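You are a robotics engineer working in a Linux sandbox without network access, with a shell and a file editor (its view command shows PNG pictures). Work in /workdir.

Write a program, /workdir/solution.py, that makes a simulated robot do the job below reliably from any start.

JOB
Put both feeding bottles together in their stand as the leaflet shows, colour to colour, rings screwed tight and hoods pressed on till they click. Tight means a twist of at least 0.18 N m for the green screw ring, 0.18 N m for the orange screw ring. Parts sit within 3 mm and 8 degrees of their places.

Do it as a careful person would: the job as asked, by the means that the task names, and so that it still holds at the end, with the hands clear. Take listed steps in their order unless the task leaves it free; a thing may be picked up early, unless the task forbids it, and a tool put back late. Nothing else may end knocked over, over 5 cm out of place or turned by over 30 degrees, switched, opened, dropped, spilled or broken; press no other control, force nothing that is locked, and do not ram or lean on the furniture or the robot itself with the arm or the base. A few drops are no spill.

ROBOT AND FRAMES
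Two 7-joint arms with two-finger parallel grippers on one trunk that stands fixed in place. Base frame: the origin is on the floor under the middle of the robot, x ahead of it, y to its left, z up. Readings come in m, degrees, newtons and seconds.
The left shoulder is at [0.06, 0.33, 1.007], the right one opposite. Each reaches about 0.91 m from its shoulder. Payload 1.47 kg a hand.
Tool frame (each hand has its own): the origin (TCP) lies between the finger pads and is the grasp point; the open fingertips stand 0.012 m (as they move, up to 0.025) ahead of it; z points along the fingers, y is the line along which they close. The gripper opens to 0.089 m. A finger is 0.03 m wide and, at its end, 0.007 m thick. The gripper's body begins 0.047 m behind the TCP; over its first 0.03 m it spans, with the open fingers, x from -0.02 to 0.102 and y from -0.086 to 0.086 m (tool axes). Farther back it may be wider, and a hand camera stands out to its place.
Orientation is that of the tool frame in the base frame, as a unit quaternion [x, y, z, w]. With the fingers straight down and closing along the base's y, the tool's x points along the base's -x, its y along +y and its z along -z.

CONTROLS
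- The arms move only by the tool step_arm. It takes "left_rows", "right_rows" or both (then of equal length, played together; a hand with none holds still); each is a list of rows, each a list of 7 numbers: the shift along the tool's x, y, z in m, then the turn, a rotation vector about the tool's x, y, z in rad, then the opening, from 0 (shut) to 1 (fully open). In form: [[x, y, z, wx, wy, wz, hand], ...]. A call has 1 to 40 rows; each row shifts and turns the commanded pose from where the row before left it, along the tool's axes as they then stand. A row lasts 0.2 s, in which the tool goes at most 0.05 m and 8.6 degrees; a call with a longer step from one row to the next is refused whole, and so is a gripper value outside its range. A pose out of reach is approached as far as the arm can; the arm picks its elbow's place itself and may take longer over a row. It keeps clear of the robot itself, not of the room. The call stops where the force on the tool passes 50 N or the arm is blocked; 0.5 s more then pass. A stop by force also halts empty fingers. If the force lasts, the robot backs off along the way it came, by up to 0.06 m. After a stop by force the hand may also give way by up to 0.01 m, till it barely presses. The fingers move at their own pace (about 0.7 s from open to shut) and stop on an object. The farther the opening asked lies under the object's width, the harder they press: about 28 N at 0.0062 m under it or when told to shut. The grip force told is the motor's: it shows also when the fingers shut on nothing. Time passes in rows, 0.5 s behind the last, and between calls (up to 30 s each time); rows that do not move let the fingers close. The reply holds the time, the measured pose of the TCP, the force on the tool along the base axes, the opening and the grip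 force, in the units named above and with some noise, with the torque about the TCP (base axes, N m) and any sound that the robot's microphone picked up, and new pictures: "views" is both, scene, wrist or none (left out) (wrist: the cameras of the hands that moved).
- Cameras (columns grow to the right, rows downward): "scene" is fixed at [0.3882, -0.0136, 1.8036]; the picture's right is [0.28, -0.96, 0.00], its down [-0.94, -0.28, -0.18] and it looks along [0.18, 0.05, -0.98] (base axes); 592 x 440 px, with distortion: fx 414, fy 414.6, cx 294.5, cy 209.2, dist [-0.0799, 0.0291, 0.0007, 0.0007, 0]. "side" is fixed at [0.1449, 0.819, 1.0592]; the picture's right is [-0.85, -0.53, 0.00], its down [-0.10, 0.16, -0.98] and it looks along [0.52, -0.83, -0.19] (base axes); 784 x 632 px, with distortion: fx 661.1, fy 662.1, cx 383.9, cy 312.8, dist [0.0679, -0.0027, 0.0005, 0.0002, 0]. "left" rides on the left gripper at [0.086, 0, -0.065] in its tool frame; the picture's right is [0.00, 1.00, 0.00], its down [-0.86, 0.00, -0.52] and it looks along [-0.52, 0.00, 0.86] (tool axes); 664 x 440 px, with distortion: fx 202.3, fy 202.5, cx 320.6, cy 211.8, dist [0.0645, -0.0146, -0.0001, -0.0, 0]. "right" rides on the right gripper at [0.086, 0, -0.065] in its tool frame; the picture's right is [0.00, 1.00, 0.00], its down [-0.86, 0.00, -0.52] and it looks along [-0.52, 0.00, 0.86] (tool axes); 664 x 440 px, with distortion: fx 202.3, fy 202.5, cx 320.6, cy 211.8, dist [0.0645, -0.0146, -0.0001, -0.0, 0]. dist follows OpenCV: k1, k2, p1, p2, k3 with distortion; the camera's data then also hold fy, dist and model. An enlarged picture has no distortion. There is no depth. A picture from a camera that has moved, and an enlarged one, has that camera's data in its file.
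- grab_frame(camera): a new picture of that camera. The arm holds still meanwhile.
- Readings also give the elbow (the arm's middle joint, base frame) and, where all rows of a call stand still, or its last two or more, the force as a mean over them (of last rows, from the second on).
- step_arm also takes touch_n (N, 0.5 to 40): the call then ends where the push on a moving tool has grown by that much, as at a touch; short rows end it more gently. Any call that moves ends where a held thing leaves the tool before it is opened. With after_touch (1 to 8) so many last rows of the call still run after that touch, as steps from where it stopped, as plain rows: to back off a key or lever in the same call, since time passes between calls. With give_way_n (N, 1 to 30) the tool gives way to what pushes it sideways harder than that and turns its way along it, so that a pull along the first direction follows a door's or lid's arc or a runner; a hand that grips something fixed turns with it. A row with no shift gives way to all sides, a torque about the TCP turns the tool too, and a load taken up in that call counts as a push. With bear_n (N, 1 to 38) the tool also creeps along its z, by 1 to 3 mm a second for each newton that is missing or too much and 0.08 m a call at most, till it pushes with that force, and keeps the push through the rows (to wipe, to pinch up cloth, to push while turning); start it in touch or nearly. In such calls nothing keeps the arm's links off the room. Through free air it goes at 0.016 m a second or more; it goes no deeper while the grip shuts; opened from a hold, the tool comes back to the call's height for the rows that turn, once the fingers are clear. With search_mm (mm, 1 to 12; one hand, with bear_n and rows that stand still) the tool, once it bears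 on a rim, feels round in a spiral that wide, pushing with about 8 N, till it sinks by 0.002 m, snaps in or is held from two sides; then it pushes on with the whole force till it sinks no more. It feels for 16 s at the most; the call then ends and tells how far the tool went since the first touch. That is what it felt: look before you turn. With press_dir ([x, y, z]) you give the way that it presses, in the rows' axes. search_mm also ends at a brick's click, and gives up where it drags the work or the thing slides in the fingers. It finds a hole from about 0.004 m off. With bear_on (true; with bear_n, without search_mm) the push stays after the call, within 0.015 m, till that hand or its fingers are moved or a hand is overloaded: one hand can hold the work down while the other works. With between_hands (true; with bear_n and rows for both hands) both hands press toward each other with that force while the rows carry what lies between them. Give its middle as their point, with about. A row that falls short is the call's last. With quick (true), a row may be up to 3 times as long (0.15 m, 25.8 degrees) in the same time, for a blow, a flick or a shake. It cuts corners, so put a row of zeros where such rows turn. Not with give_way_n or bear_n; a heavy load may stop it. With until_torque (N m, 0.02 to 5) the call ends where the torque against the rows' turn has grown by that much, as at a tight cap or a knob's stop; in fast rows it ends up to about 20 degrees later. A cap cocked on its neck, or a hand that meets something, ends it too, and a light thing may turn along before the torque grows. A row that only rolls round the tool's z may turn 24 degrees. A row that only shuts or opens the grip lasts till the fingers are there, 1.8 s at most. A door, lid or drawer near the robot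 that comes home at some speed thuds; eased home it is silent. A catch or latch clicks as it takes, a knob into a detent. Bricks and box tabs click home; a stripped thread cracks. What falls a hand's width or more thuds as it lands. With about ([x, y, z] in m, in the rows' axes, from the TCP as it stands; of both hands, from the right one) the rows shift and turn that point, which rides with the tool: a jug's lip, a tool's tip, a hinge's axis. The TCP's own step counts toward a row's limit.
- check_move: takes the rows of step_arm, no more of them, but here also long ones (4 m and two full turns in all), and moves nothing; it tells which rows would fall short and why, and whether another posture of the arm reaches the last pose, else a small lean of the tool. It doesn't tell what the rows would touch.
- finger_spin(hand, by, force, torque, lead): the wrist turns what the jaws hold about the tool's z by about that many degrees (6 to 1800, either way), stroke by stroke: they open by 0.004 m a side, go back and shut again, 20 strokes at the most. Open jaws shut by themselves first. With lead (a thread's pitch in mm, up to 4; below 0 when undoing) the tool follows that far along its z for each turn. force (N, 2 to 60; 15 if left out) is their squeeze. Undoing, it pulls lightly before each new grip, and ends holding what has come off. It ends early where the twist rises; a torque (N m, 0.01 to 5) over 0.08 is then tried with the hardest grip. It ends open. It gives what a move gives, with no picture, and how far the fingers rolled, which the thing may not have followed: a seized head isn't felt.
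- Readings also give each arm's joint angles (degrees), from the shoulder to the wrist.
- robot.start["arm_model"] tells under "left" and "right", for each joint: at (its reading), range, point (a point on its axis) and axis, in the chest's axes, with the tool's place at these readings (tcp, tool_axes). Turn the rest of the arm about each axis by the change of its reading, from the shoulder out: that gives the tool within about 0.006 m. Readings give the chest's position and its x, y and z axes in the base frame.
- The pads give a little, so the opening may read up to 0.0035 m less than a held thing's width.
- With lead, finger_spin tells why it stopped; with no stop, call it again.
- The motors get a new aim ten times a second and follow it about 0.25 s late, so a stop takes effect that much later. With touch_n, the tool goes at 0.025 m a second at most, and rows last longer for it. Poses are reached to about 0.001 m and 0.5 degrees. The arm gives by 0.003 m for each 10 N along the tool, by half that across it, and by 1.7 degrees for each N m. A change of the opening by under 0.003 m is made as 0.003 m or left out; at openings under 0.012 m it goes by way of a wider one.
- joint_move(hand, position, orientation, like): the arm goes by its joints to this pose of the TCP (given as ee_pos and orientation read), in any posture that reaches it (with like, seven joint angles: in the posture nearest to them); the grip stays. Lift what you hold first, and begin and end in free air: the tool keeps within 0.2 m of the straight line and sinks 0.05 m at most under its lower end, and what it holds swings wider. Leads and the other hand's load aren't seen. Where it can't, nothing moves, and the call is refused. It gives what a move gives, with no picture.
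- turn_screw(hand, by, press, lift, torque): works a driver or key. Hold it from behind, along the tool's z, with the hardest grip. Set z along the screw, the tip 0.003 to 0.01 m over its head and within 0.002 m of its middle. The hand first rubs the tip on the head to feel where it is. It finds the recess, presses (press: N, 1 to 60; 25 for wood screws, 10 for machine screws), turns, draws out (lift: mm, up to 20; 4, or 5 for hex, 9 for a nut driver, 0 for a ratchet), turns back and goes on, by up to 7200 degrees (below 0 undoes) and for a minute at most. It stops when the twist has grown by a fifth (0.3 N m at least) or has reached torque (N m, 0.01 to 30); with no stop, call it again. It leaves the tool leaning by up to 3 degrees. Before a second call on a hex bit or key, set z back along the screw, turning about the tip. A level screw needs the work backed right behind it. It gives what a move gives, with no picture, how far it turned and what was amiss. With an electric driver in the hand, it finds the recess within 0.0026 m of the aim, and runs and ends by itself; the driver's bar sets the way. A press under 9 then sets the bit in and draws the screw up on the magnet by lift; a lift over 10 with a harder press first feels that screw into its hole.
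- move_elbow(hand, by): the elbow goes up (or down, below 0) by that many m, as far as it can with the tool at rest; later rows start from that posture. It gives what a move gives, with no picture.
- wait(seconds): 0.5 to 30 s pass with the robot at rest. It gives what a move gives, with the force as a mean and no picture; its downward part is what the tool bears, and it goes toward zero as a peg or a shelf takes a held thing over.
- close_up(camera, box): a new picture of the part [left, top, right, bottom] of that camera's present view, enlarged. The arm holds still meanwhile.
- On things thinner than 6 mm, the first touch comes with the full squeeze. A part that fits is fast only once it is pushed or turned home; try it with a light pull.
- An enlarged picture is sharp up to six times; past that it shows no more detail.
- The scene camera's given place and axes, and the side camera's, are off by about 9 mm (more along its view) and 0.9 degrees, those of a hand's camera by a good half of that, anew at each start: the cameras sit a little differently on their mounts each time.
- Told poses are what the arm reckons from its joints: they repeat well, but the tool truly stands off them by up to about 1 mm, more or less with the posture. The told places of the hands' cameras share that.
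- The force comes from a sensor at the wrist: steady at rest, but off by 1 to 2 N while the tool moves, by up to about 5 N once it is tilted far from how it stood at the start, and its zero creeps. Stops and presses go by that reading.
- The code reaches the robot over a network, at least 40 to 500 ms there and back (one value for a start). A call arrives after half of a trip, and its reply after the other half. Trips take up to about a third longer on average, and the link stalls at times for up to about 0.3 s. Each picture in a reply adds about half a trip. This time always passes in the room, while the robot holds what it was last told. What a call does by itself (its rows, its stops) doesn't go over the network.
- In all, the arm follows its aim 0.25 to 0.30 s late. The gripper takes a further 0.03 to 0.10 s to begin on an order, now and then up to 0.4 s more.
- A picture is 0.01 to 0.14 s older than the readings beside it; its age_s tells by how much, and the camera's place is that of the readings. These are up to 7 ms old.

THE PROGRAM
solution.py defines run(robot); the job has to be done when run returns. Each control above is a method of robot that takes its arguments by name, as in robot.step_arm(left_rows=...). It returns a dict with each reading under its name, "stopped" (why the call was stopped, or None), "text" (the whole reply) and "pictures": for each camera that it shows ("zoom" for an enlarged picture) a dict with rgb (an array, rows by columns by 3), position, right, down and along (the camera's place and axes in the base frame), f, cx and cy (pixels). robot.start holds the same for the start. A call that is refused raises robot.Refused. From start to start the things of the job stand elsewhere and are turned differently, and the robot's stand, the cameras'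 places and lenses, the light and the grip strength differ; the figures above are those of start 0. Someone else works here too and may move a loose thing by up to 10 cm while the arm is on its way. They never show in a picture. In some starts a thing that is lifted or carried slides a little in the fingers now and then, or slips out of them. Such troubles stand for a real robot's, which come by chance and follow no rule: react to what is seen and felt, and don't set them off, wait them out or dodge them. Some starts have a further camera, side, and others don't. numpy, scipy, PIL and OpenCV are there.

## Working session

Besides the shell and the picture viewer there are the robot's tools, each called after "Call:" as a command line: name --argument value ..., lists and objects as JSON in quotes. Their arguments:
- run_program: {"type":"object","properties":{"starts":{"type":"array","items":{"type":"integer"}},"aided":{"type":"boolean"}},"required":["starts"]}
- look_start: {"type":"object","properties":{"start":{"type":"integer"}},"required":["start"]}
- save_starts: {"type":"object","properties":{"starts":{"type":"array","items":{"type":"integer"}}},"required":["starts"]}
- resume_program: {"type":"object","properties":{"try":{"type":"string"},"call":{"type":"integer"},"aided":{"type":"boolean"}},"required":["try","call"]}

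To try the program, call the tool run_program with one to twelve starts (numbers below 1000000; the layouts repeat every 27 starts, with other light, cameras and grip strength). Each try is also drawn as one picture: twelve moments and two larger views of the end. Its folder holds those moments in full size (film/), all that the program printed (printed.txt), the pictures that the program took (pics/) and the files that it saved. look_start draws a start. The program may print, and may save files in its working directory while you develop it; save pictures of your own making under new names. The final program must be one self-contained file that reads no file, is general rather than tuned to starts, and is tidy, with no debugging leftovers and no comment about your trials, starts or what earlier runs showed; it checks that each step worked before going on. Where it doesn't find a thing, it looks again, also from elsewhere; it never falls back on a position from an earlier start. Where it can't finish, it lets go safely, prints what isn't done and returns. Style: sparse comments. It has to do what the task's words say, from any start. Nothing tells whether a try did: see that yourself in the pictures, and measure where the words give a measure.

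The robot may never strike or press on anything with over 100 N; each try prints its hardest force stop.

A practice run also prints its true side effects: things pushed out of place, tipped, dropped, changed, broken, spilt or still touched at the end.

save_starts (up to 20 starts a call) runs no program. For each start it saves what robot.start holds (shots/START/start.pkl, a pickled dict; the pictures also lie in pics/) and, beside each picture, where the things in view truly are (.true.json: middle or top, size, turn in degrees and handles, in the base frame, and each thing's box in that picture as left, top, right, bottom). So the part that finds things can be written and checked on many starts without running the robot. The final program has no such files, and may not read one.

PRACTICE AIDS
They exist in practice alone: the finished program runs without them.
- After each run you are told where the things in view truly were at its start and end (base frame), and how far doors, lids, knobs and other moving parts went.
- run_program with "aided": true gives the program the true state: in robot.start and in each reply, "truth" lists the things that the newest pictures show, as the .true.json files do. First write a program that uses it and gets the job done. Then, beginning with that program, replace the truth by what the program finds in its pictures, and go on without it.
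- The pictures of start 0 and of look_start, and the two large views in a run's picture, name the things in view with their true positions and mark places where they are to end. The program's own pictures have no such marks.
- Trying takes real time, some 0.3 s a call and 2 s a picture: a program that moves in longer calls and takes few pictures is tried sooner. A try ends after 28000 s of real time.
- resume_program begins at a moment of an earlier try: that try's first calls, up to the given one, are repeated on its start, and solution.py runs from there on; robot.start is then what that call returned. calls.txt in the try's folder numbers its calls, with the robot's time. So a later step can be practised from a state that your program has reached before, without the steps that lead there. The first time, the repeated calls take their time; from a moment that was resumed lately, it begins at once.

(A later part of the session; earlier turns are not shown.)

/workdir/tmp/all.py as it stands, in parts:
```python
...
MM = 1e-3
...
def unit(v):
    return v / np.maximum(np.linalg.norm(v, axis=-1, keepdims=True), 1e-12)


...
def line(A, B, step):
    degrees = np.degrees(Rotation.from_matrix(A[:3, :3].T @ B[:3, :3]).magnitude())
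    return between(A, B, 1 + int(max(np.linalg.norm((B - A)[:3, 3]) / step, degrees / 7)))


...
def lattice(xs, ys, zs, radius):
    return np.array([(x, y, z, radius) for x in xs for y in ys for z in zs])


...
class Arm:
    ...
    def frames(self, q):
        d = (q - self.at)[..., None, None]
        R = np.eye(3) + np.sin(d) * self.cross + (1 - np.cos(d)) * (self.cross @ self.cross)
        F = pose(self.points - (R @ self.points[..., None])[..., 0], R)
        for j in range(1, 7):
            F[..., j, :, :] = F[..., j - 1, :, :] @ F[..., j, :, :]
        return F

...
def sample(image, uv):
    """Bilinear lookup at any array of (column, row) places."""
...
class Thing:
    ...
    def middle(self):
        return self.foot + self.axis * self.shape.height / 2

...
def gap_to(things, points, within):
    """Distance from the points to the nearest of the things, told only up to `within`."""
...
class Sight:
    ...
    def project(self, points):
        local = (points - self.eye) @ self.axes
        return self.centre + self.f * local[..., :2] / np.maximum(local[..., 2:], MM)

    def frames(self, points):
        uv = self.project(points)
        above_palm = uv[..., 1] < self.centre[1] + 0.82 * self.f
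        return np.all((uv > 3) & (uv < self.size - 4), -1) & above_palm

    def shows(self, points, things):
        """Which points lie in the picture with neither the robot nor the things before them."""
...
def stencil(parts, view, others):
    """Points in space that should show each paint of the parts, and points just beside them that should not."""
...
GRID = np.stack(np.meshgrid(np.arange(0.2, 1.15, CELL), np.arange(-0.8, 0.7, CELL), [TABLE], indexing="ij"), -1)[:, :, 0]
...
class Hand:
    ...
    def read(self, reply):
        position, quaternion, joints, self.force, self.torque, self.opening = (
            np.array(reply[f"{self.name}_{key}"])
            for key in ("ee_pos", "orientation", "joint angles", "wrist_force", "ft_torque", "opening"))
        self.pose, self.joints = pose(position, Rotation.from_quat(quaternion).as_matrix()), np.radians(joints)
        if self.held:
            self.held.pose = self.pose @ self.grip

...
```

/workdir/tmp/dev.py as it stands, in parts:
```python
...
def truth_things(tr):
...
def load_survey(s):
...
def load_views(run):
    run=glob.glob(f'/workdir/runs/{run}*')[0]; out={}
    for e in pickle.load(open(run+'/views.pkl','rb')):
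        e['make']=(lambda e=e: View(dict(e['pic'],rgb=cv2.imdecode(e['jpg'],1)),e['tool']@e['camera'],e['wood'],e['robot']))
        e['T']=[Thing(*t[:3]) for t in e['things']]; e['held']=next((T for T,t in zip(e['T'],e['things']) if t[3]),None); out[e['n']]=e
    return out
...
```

View /workdir/tmp/a.png

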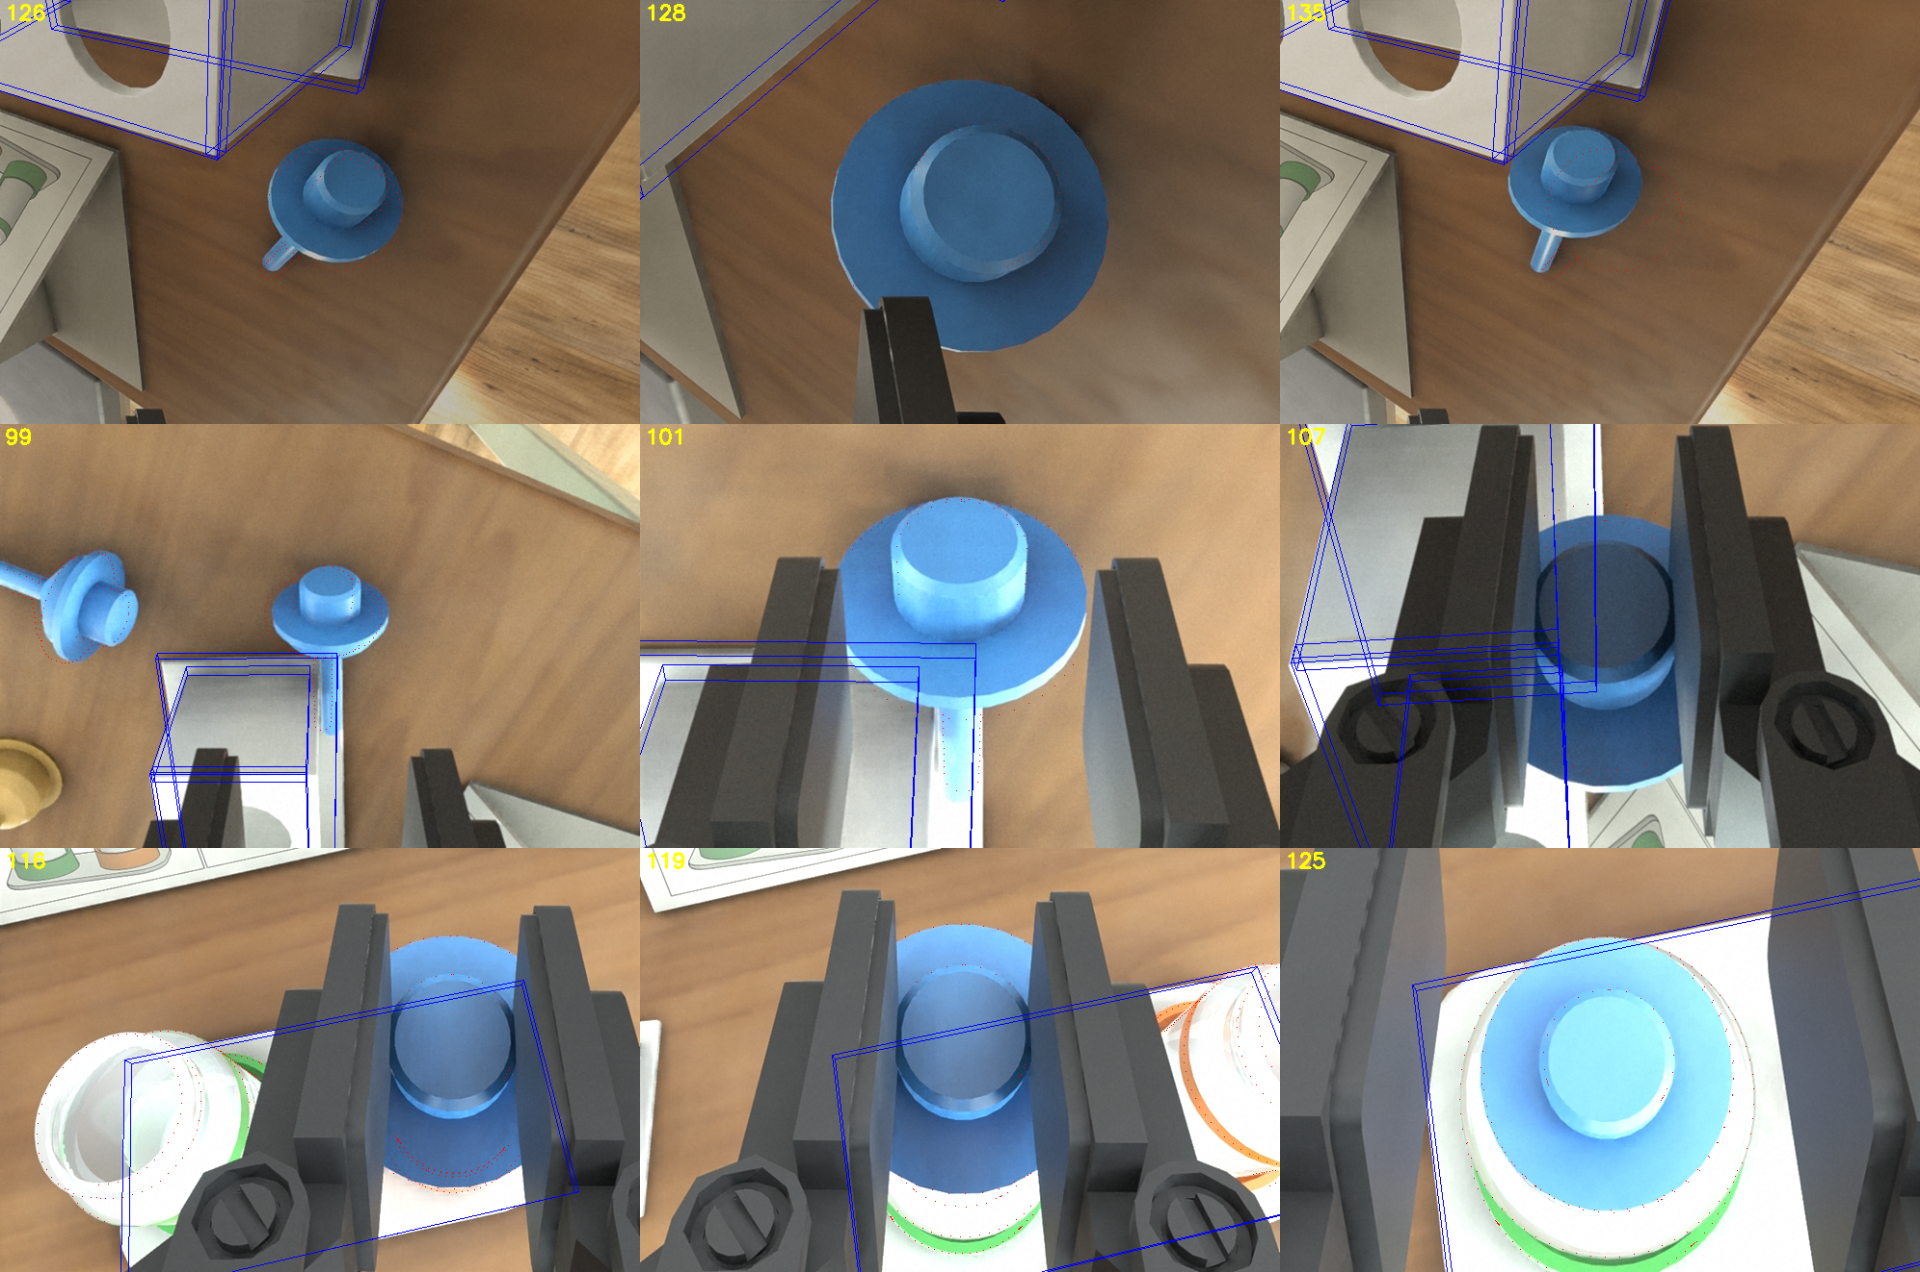

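```bash
cd /workdir && cat > tmp/t15.py <<'E'
# colour samples -> tmp/colours.pkl
exec(open('/workdir/tmp/dev.py').read())
NAME=lambda t:{'bottle':t.colour+' feeding bottle','teat':'teat','vent tube':'vent tube','socket':'bottle stand'}.get(t.kind,str(t))
rows=[]; rng=np.random.default_rng(0)
def take(run,v,things,wood,tag,held=None):
    for t in things:
        if isinstance(t.shape,Blocks) or not v.frames(t.middle[None])[0]: continue
        p,pa,ins=stencil([t],v,[o for o in things if o is not t])
        if ins.sum()<30: continue
        uv=v.project(p); ok=np.ones(len(p),bool)
        for d in lattice((-1,1),(-1,1),(-1,1),0)[:,:3]: pass
        out=p[~ins]
        deep=ins&(cdist(uv,uv[~ins]).min(1)>v.f/np.linalg.norm(t.middle-v.eye)*5*MM if (~ins).any() else True)
        k=rng.permutation(np.flatnonzero(deep))[:40]
        for i,c in zip(k,sample(v.image,uv[k])): rows.append((run,tag if t is not held else 'held',t.kind,t.colour if pa[i]!='white' else 'white',*c,*wood,np.median(v.image[::4,::4].max(-1))))
    G=GRID[(GRID[...,0]>.4)&(GRID[...,0]<.72)&(np.abs(GRID[...,1]-.0)<.3)]; G=G[rng.permutation(len(G))[:400]]
    G=G[v.shows(G,things)&(gap_to(things,G,.02)>.008)]
    if len(G):
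        hit=np.min([np.linalg.norm(np.cross(unit(G-v.eye),t.middle-v.eye),axis=1)-t.shape.reach for t in things],0)>0.0
        for c in sample(v.image,v.project(G[hit][:40])): rows.append((run,tag,'table','wood',*c,*wood,np.median(v.image[::4,::4].max(-1))))
for run in sorted(glob.glob('/workdir/runs/02[23]_*')):
    run=os.path.basename(run); E=list(load_views(run).values())
    tr={}
    for e in E[:8]:
        for t in e['truth'] or []: tr[t['name'],tuple(np.round(t['centre'],2))]=t
    T=[t for t in truth_things(tr.values()) if t.kind!='vent tube']
    if len(E)>8: T+=[t for t in E[8]['T'] if t.kind=='vent tube']
    for e in E[:8]: take(run,e['make'](),T,e['wood'],'survey')
    for e in E[8:]:
        good=[t for t in e['T'] if isinstance(t.shape,Blocks) or t.kind=='socket' or any(x['name']==NAME(t) and np.linalg.norm(x['centre']-t.middle)<2.5*MM for x in e['truth'])]
        take(run,e['make'](),good,e['wood'],'close',e['held'])
for s in range(54,66):
    views,T,cal,st=load_survey(s); T=[t for t in T if t.kind!='vent tube']+[Thing(*t) if isinstance(t,tuple) else t for t in []]
    for v in views: take(f'019_{s}',v,T,cal[v.hand][2],'survey')
pickle.dump(rows,open('/workdir/tmp/colours.pkl','wb')); print(len(rows))
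E
time python tmp/t15.py && cat > tmp/t16.py <<'E'
import pickle,numpy as np,cv2
rows=pickle.load(open('/workdir/tmp/colours.pkl','rb'))
D=np.array([r[4:] for r in rows],float); cls=np.array([r[3] for r in rows]); kind=np.array([r[2] for r in rows])
ch=-np.diff(np.log(D[:,:3]+8),axis=1)-D[:,3:5]; top=D[:,:3].max(1)
col={'blue':(255,80,0),'green':(0,170,0),'orange':(0,100,255),'tan':(0,200,220),'white':(150,150,150),'wood':(30,50,110)}
ims=[]
for lo,hi in ((0,110),(110,235),(235,256)):
    im=np.full((640,640,3),255,'u1'); P=lambda r,y:(int(360+r*260),int(330-y*260))
    for g in np.arange(-1.2,1.3,.2): cv2.line(im,P(g,-2),P(g,2),(225,)*3); cv2.line(im,P(-2,g),P(2,g),(225,)*3); cv2.putText(im,'%.1f'%g,P(g,-1.15),0,.35,(0,0,0)); cv2.putText(im,'%.1f'%g,P(-1.37,g),0,.35,(0,0,0))
    k=np.random.permutation(np.flatnonzero((top>=lo)&(top<hi)))[:25000]
    for i in k: cv2.circle(im,P(*ch[i]),1 if kind[i]=='hood' and 0 else 0,(255,0,255) if kind[i]=='hood' and cls[i]=='orange' else (120,220,0) if kind[i]=='hood' else col[cls[i]])
    cv2.putText(im,f'max {lo}-{hi}',(40,20),0,.6,(0,0,0)); ims.append(im)
cv2.imwrite('/workdir/tmp/a.png',np.hstack(ims))
E
python tmp/t16.py
```

```text
176334
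real	3m4.737s
user	3m1.855s
sys	0m2.788s
```

View /workdir/tmp/a.png

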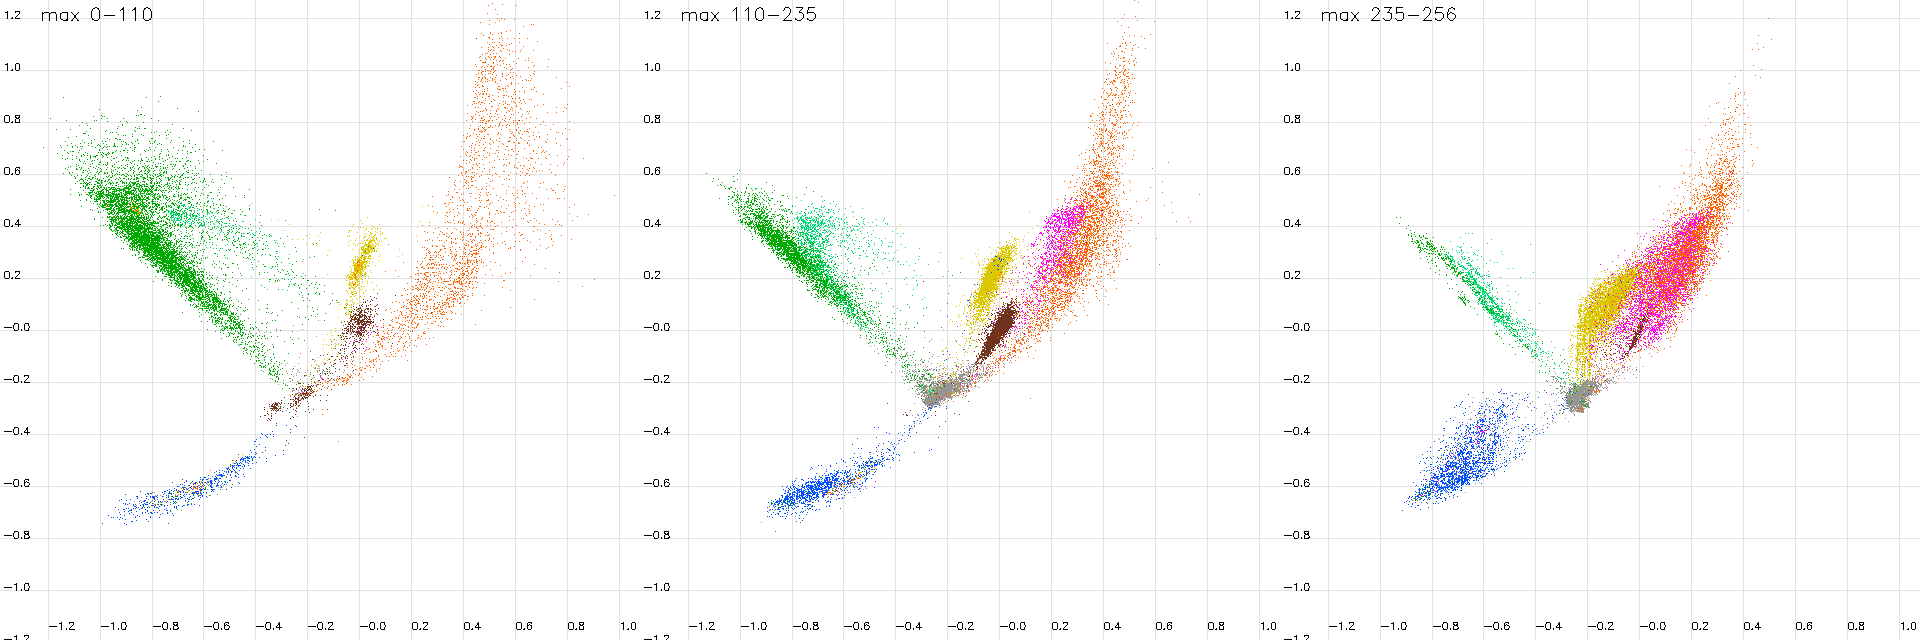

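```bash
cd /workdir && cat > tmp/t17.py <<'E'
import pickle,numpy as np,collections
rows=pickle.load(open('/workdir/tmp/colours.pkl','rb'))
D=np.array([r[4:] for r in rows],float); cls=np.array([r[3] for r in rows]); kind=np.array([r[2] for r in rows]); run=np.array([r[0]+r[1][0] for r in rows])
red,yellow=(-np.diff(np.log(D[:,:3]+8),axis=1)-D[:,3:5]).T; top=D[:,:3].max(1); light=top/D[:,5]
ramp=lambda v,a,b:np.clip((v-a)/(b-a),0,1)
warm,lime=(red+yellow)/2,yellow-red
def old():
    blue = ramp(yellow, -0.36, -0.5) * ramp(red, -0.33, -0.47)
    return {"blue": blue,"green": ramp(lime, 0.35, 0.55) * ramp(red, -0.15, -0.3) * ramp(yellow, -0.15, 0),
            "orange": ramp(warm, 0.02, 0.22) * ramp(red, -0.02, 0.06) * ramp(lime, -0.45, -0.3) * ramp(light, 0.4, 0.7),
            "tan": ramp(lime, 0.07, 0.15) * ramp(lime, 0.45, 0.35) * ramp(red, 0.14, 0.07),
            "white": ramp(warm, -0.12, -0.2) * ramp(np.abs(lime), 0.25, 0.15) * (1 - blue) * ramp(light, 0.45, 0.65),
            "wood": ramp(np.abs(warm), 0.19, 0.11) * ramp(np.abs(lime), 0.2, 0.12)}
def new():
    glare = ramp(top, 240, 250) * ramp(light, 1.05, 1.2)
    blue = ramp(yellow, -0.17, -0.3) * ramp(red, -0.36, -0.48)
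    rosy = red + 0.14 * glare
    return {"blue": blue,"green": ramp(lime, 0.3, 0.5) * ramp(red, -0.15, -0.3) * ramp(yellow, -0.2, -0.05),
            "orange": ramp(rosy, 0.03, 0.14) * ramp(yellow, -0.17, -0.04) * ramp(lime, -0.45, -0.3) * ramp(light, 0.35, 0.6),
            "tan": ramp(lime, 0.07, 0.15) * ramp(lime, 0.45, 0.35) * ramp(red, 0.14, 0.07),
            "white": ramp(warm, -0.12, -0.2) * ramp(np.abs(lime), 0.25, 0.15) * (1 - blue) * ramp(light, 0.45, 0.65),
            "wood": ramp(np.abs(warm), 0.19, 0.11) * ramp(np.abs(lime), 0.2, 0.12) * (1 - glare)}
for name,P in (('old',old()),('new',new())):
    print(name)
    for k,c in sorted(set(zip(kind,cls))):
        m=(kind==k)&(cls==c); per=sorted((P[c][m&(run==r)].mean(),r) for r in set(run[m]) if (m&(run==r)).sum()>40)
        worst={p:max(P[p][m&(run==r)].mean() for _,r in per) for p in P if p!=c}
        print(f' {k:10s} {c:6s} mean {P[c][m].mean():.2f} worst',' '.join(f'{a:.2f}:{r[-3:]}' for a,r in per[:3]),'| other',' '.join(f'{p}{v:.2f}' for p,v in worst.items() if v>.15))
E
python tmp/t17.py
```

```text
old
 bottle     green  mean 0.73 worst 0.51:56s 0.57:60c 0.60:56s | other tan0.28 white0.22
 bottle     orange mean 0.60 worst 0.38:55c 0.51:t9c 0.64:62c | other tan0.20 wood0.42
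 bottle     white  mean 0.87 worst 0.60:56c 0.77:55c 0.82:60c | other blue0.38
 hood       green  mean 0.94 worst 0.06:54c 0.50:57c 0.76:71s | other tan0.23 white0.85
 hood       orange mean 0.74 worst 0.55:58c 0.57:66s 0.59:62c | other tan0.41 wood0.38
 screw ring green  mean 0.96 worst 0.75:60c 0.78:58c 0.80:62s | other white0.19
 screw ring orange mean 0.75 worst 0.38:54c 0.53:t9c 0.53:60c | other tan0.28 white0.41 wood0.35
 socket     green  mean 0.91 worst 0.42:56c 0.82:60c 0.88:62s | other blue0.36 tan0.29 white0.21
 socket     orange mean 0.78 worst 0.49:56c 0.68:60c 0.69:66s | other blue0.29 wood0.30
 table      wood   mean 0.96 worst 0.80:57c 0.87:58c 0.88:54c | other 
 teat       tan    mean 0.93 worst 0.52:54c 0.79:62c 0.81:58c | other orange0.21 white0.43 wood0.21
 vent tube  blue   mean 0.84 worst 0.59:60c 0.68:59c 0.73:62c | other tan0.83 white0.28
new
 bottle     green  mean 0.76 worst 0.54:56s 0.60:60c 0.64:56s | other tan0.28 white0.22
 bottle     orange mean 0.70 worst 0.51:55c 0.59:t9c 0.73:62c | other tan0.20 wood0.36
 bottle     white  mean 0.87 worst 0.60:56c 0.75:55c 0.82:60c | other blue0.38
 hood       green  mean 0.95 worst 0.07:54c 0.50:57c 0.84:71s | other tan0.23 white0.85
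 hood       orange mean 0.87 worst 0.60:58c 0.62:66s 0.69:60c | other blue0.21 tan0.41 wood0.32
 screw ring green  mean 0.97 worst 0.77:60c 0.78:58c 0.80:62s | other white0.19
 screw ring orange mean 0.84 worst 0.47:54c 0.56:t9c 0.59:60c | other tan0.28 white0.41 wood0.21
 socket     green  mean 0.92 worst 0.42:56c 0.84:60c 0.89:62s | other blue0.36 tan0.29 white0.20
 socket     orange mean 0.88 worst 0.59:56c 0.72:66s 0.79:60c | other blue0.29 wood0.28
 table      wood   mean 0.95 worst 0.80:57c 0.86:54c 0.87:58c | other 
 teat       tan    mean 0.93 worst 0.52:54c 0.79:62c 0.81:58c | other white0.43 wood0.21
 vent tube  blue   mean 0.89 worst 0.68:59c 0.74:60c 0.76:t9c | other tan0.83 white0.28
```

```bash
cd /workdir; wc -l src/* dev/*; cat build.sh
```

```text
  236 src/10_kin.py
  164 src/20_shapes.py
  214 src/30_vision.py
  132 src/40_survey.py
   37 src/50_scene.py
  195 src/60_rig.py
  175 src/70_plan.py
  329 src/80_job.py
   79 dev/99_debug.py
 1561 total
#!/bin/bash
# build.sh [dev]
cd /workdir; cat src/*.py > solution.py; [ "$1" = dev ] && cat dev/99_debug.py >> solution.py; python -c "import ast;ast.parse(open('solution.py').read())"; wc -l solution.py
```

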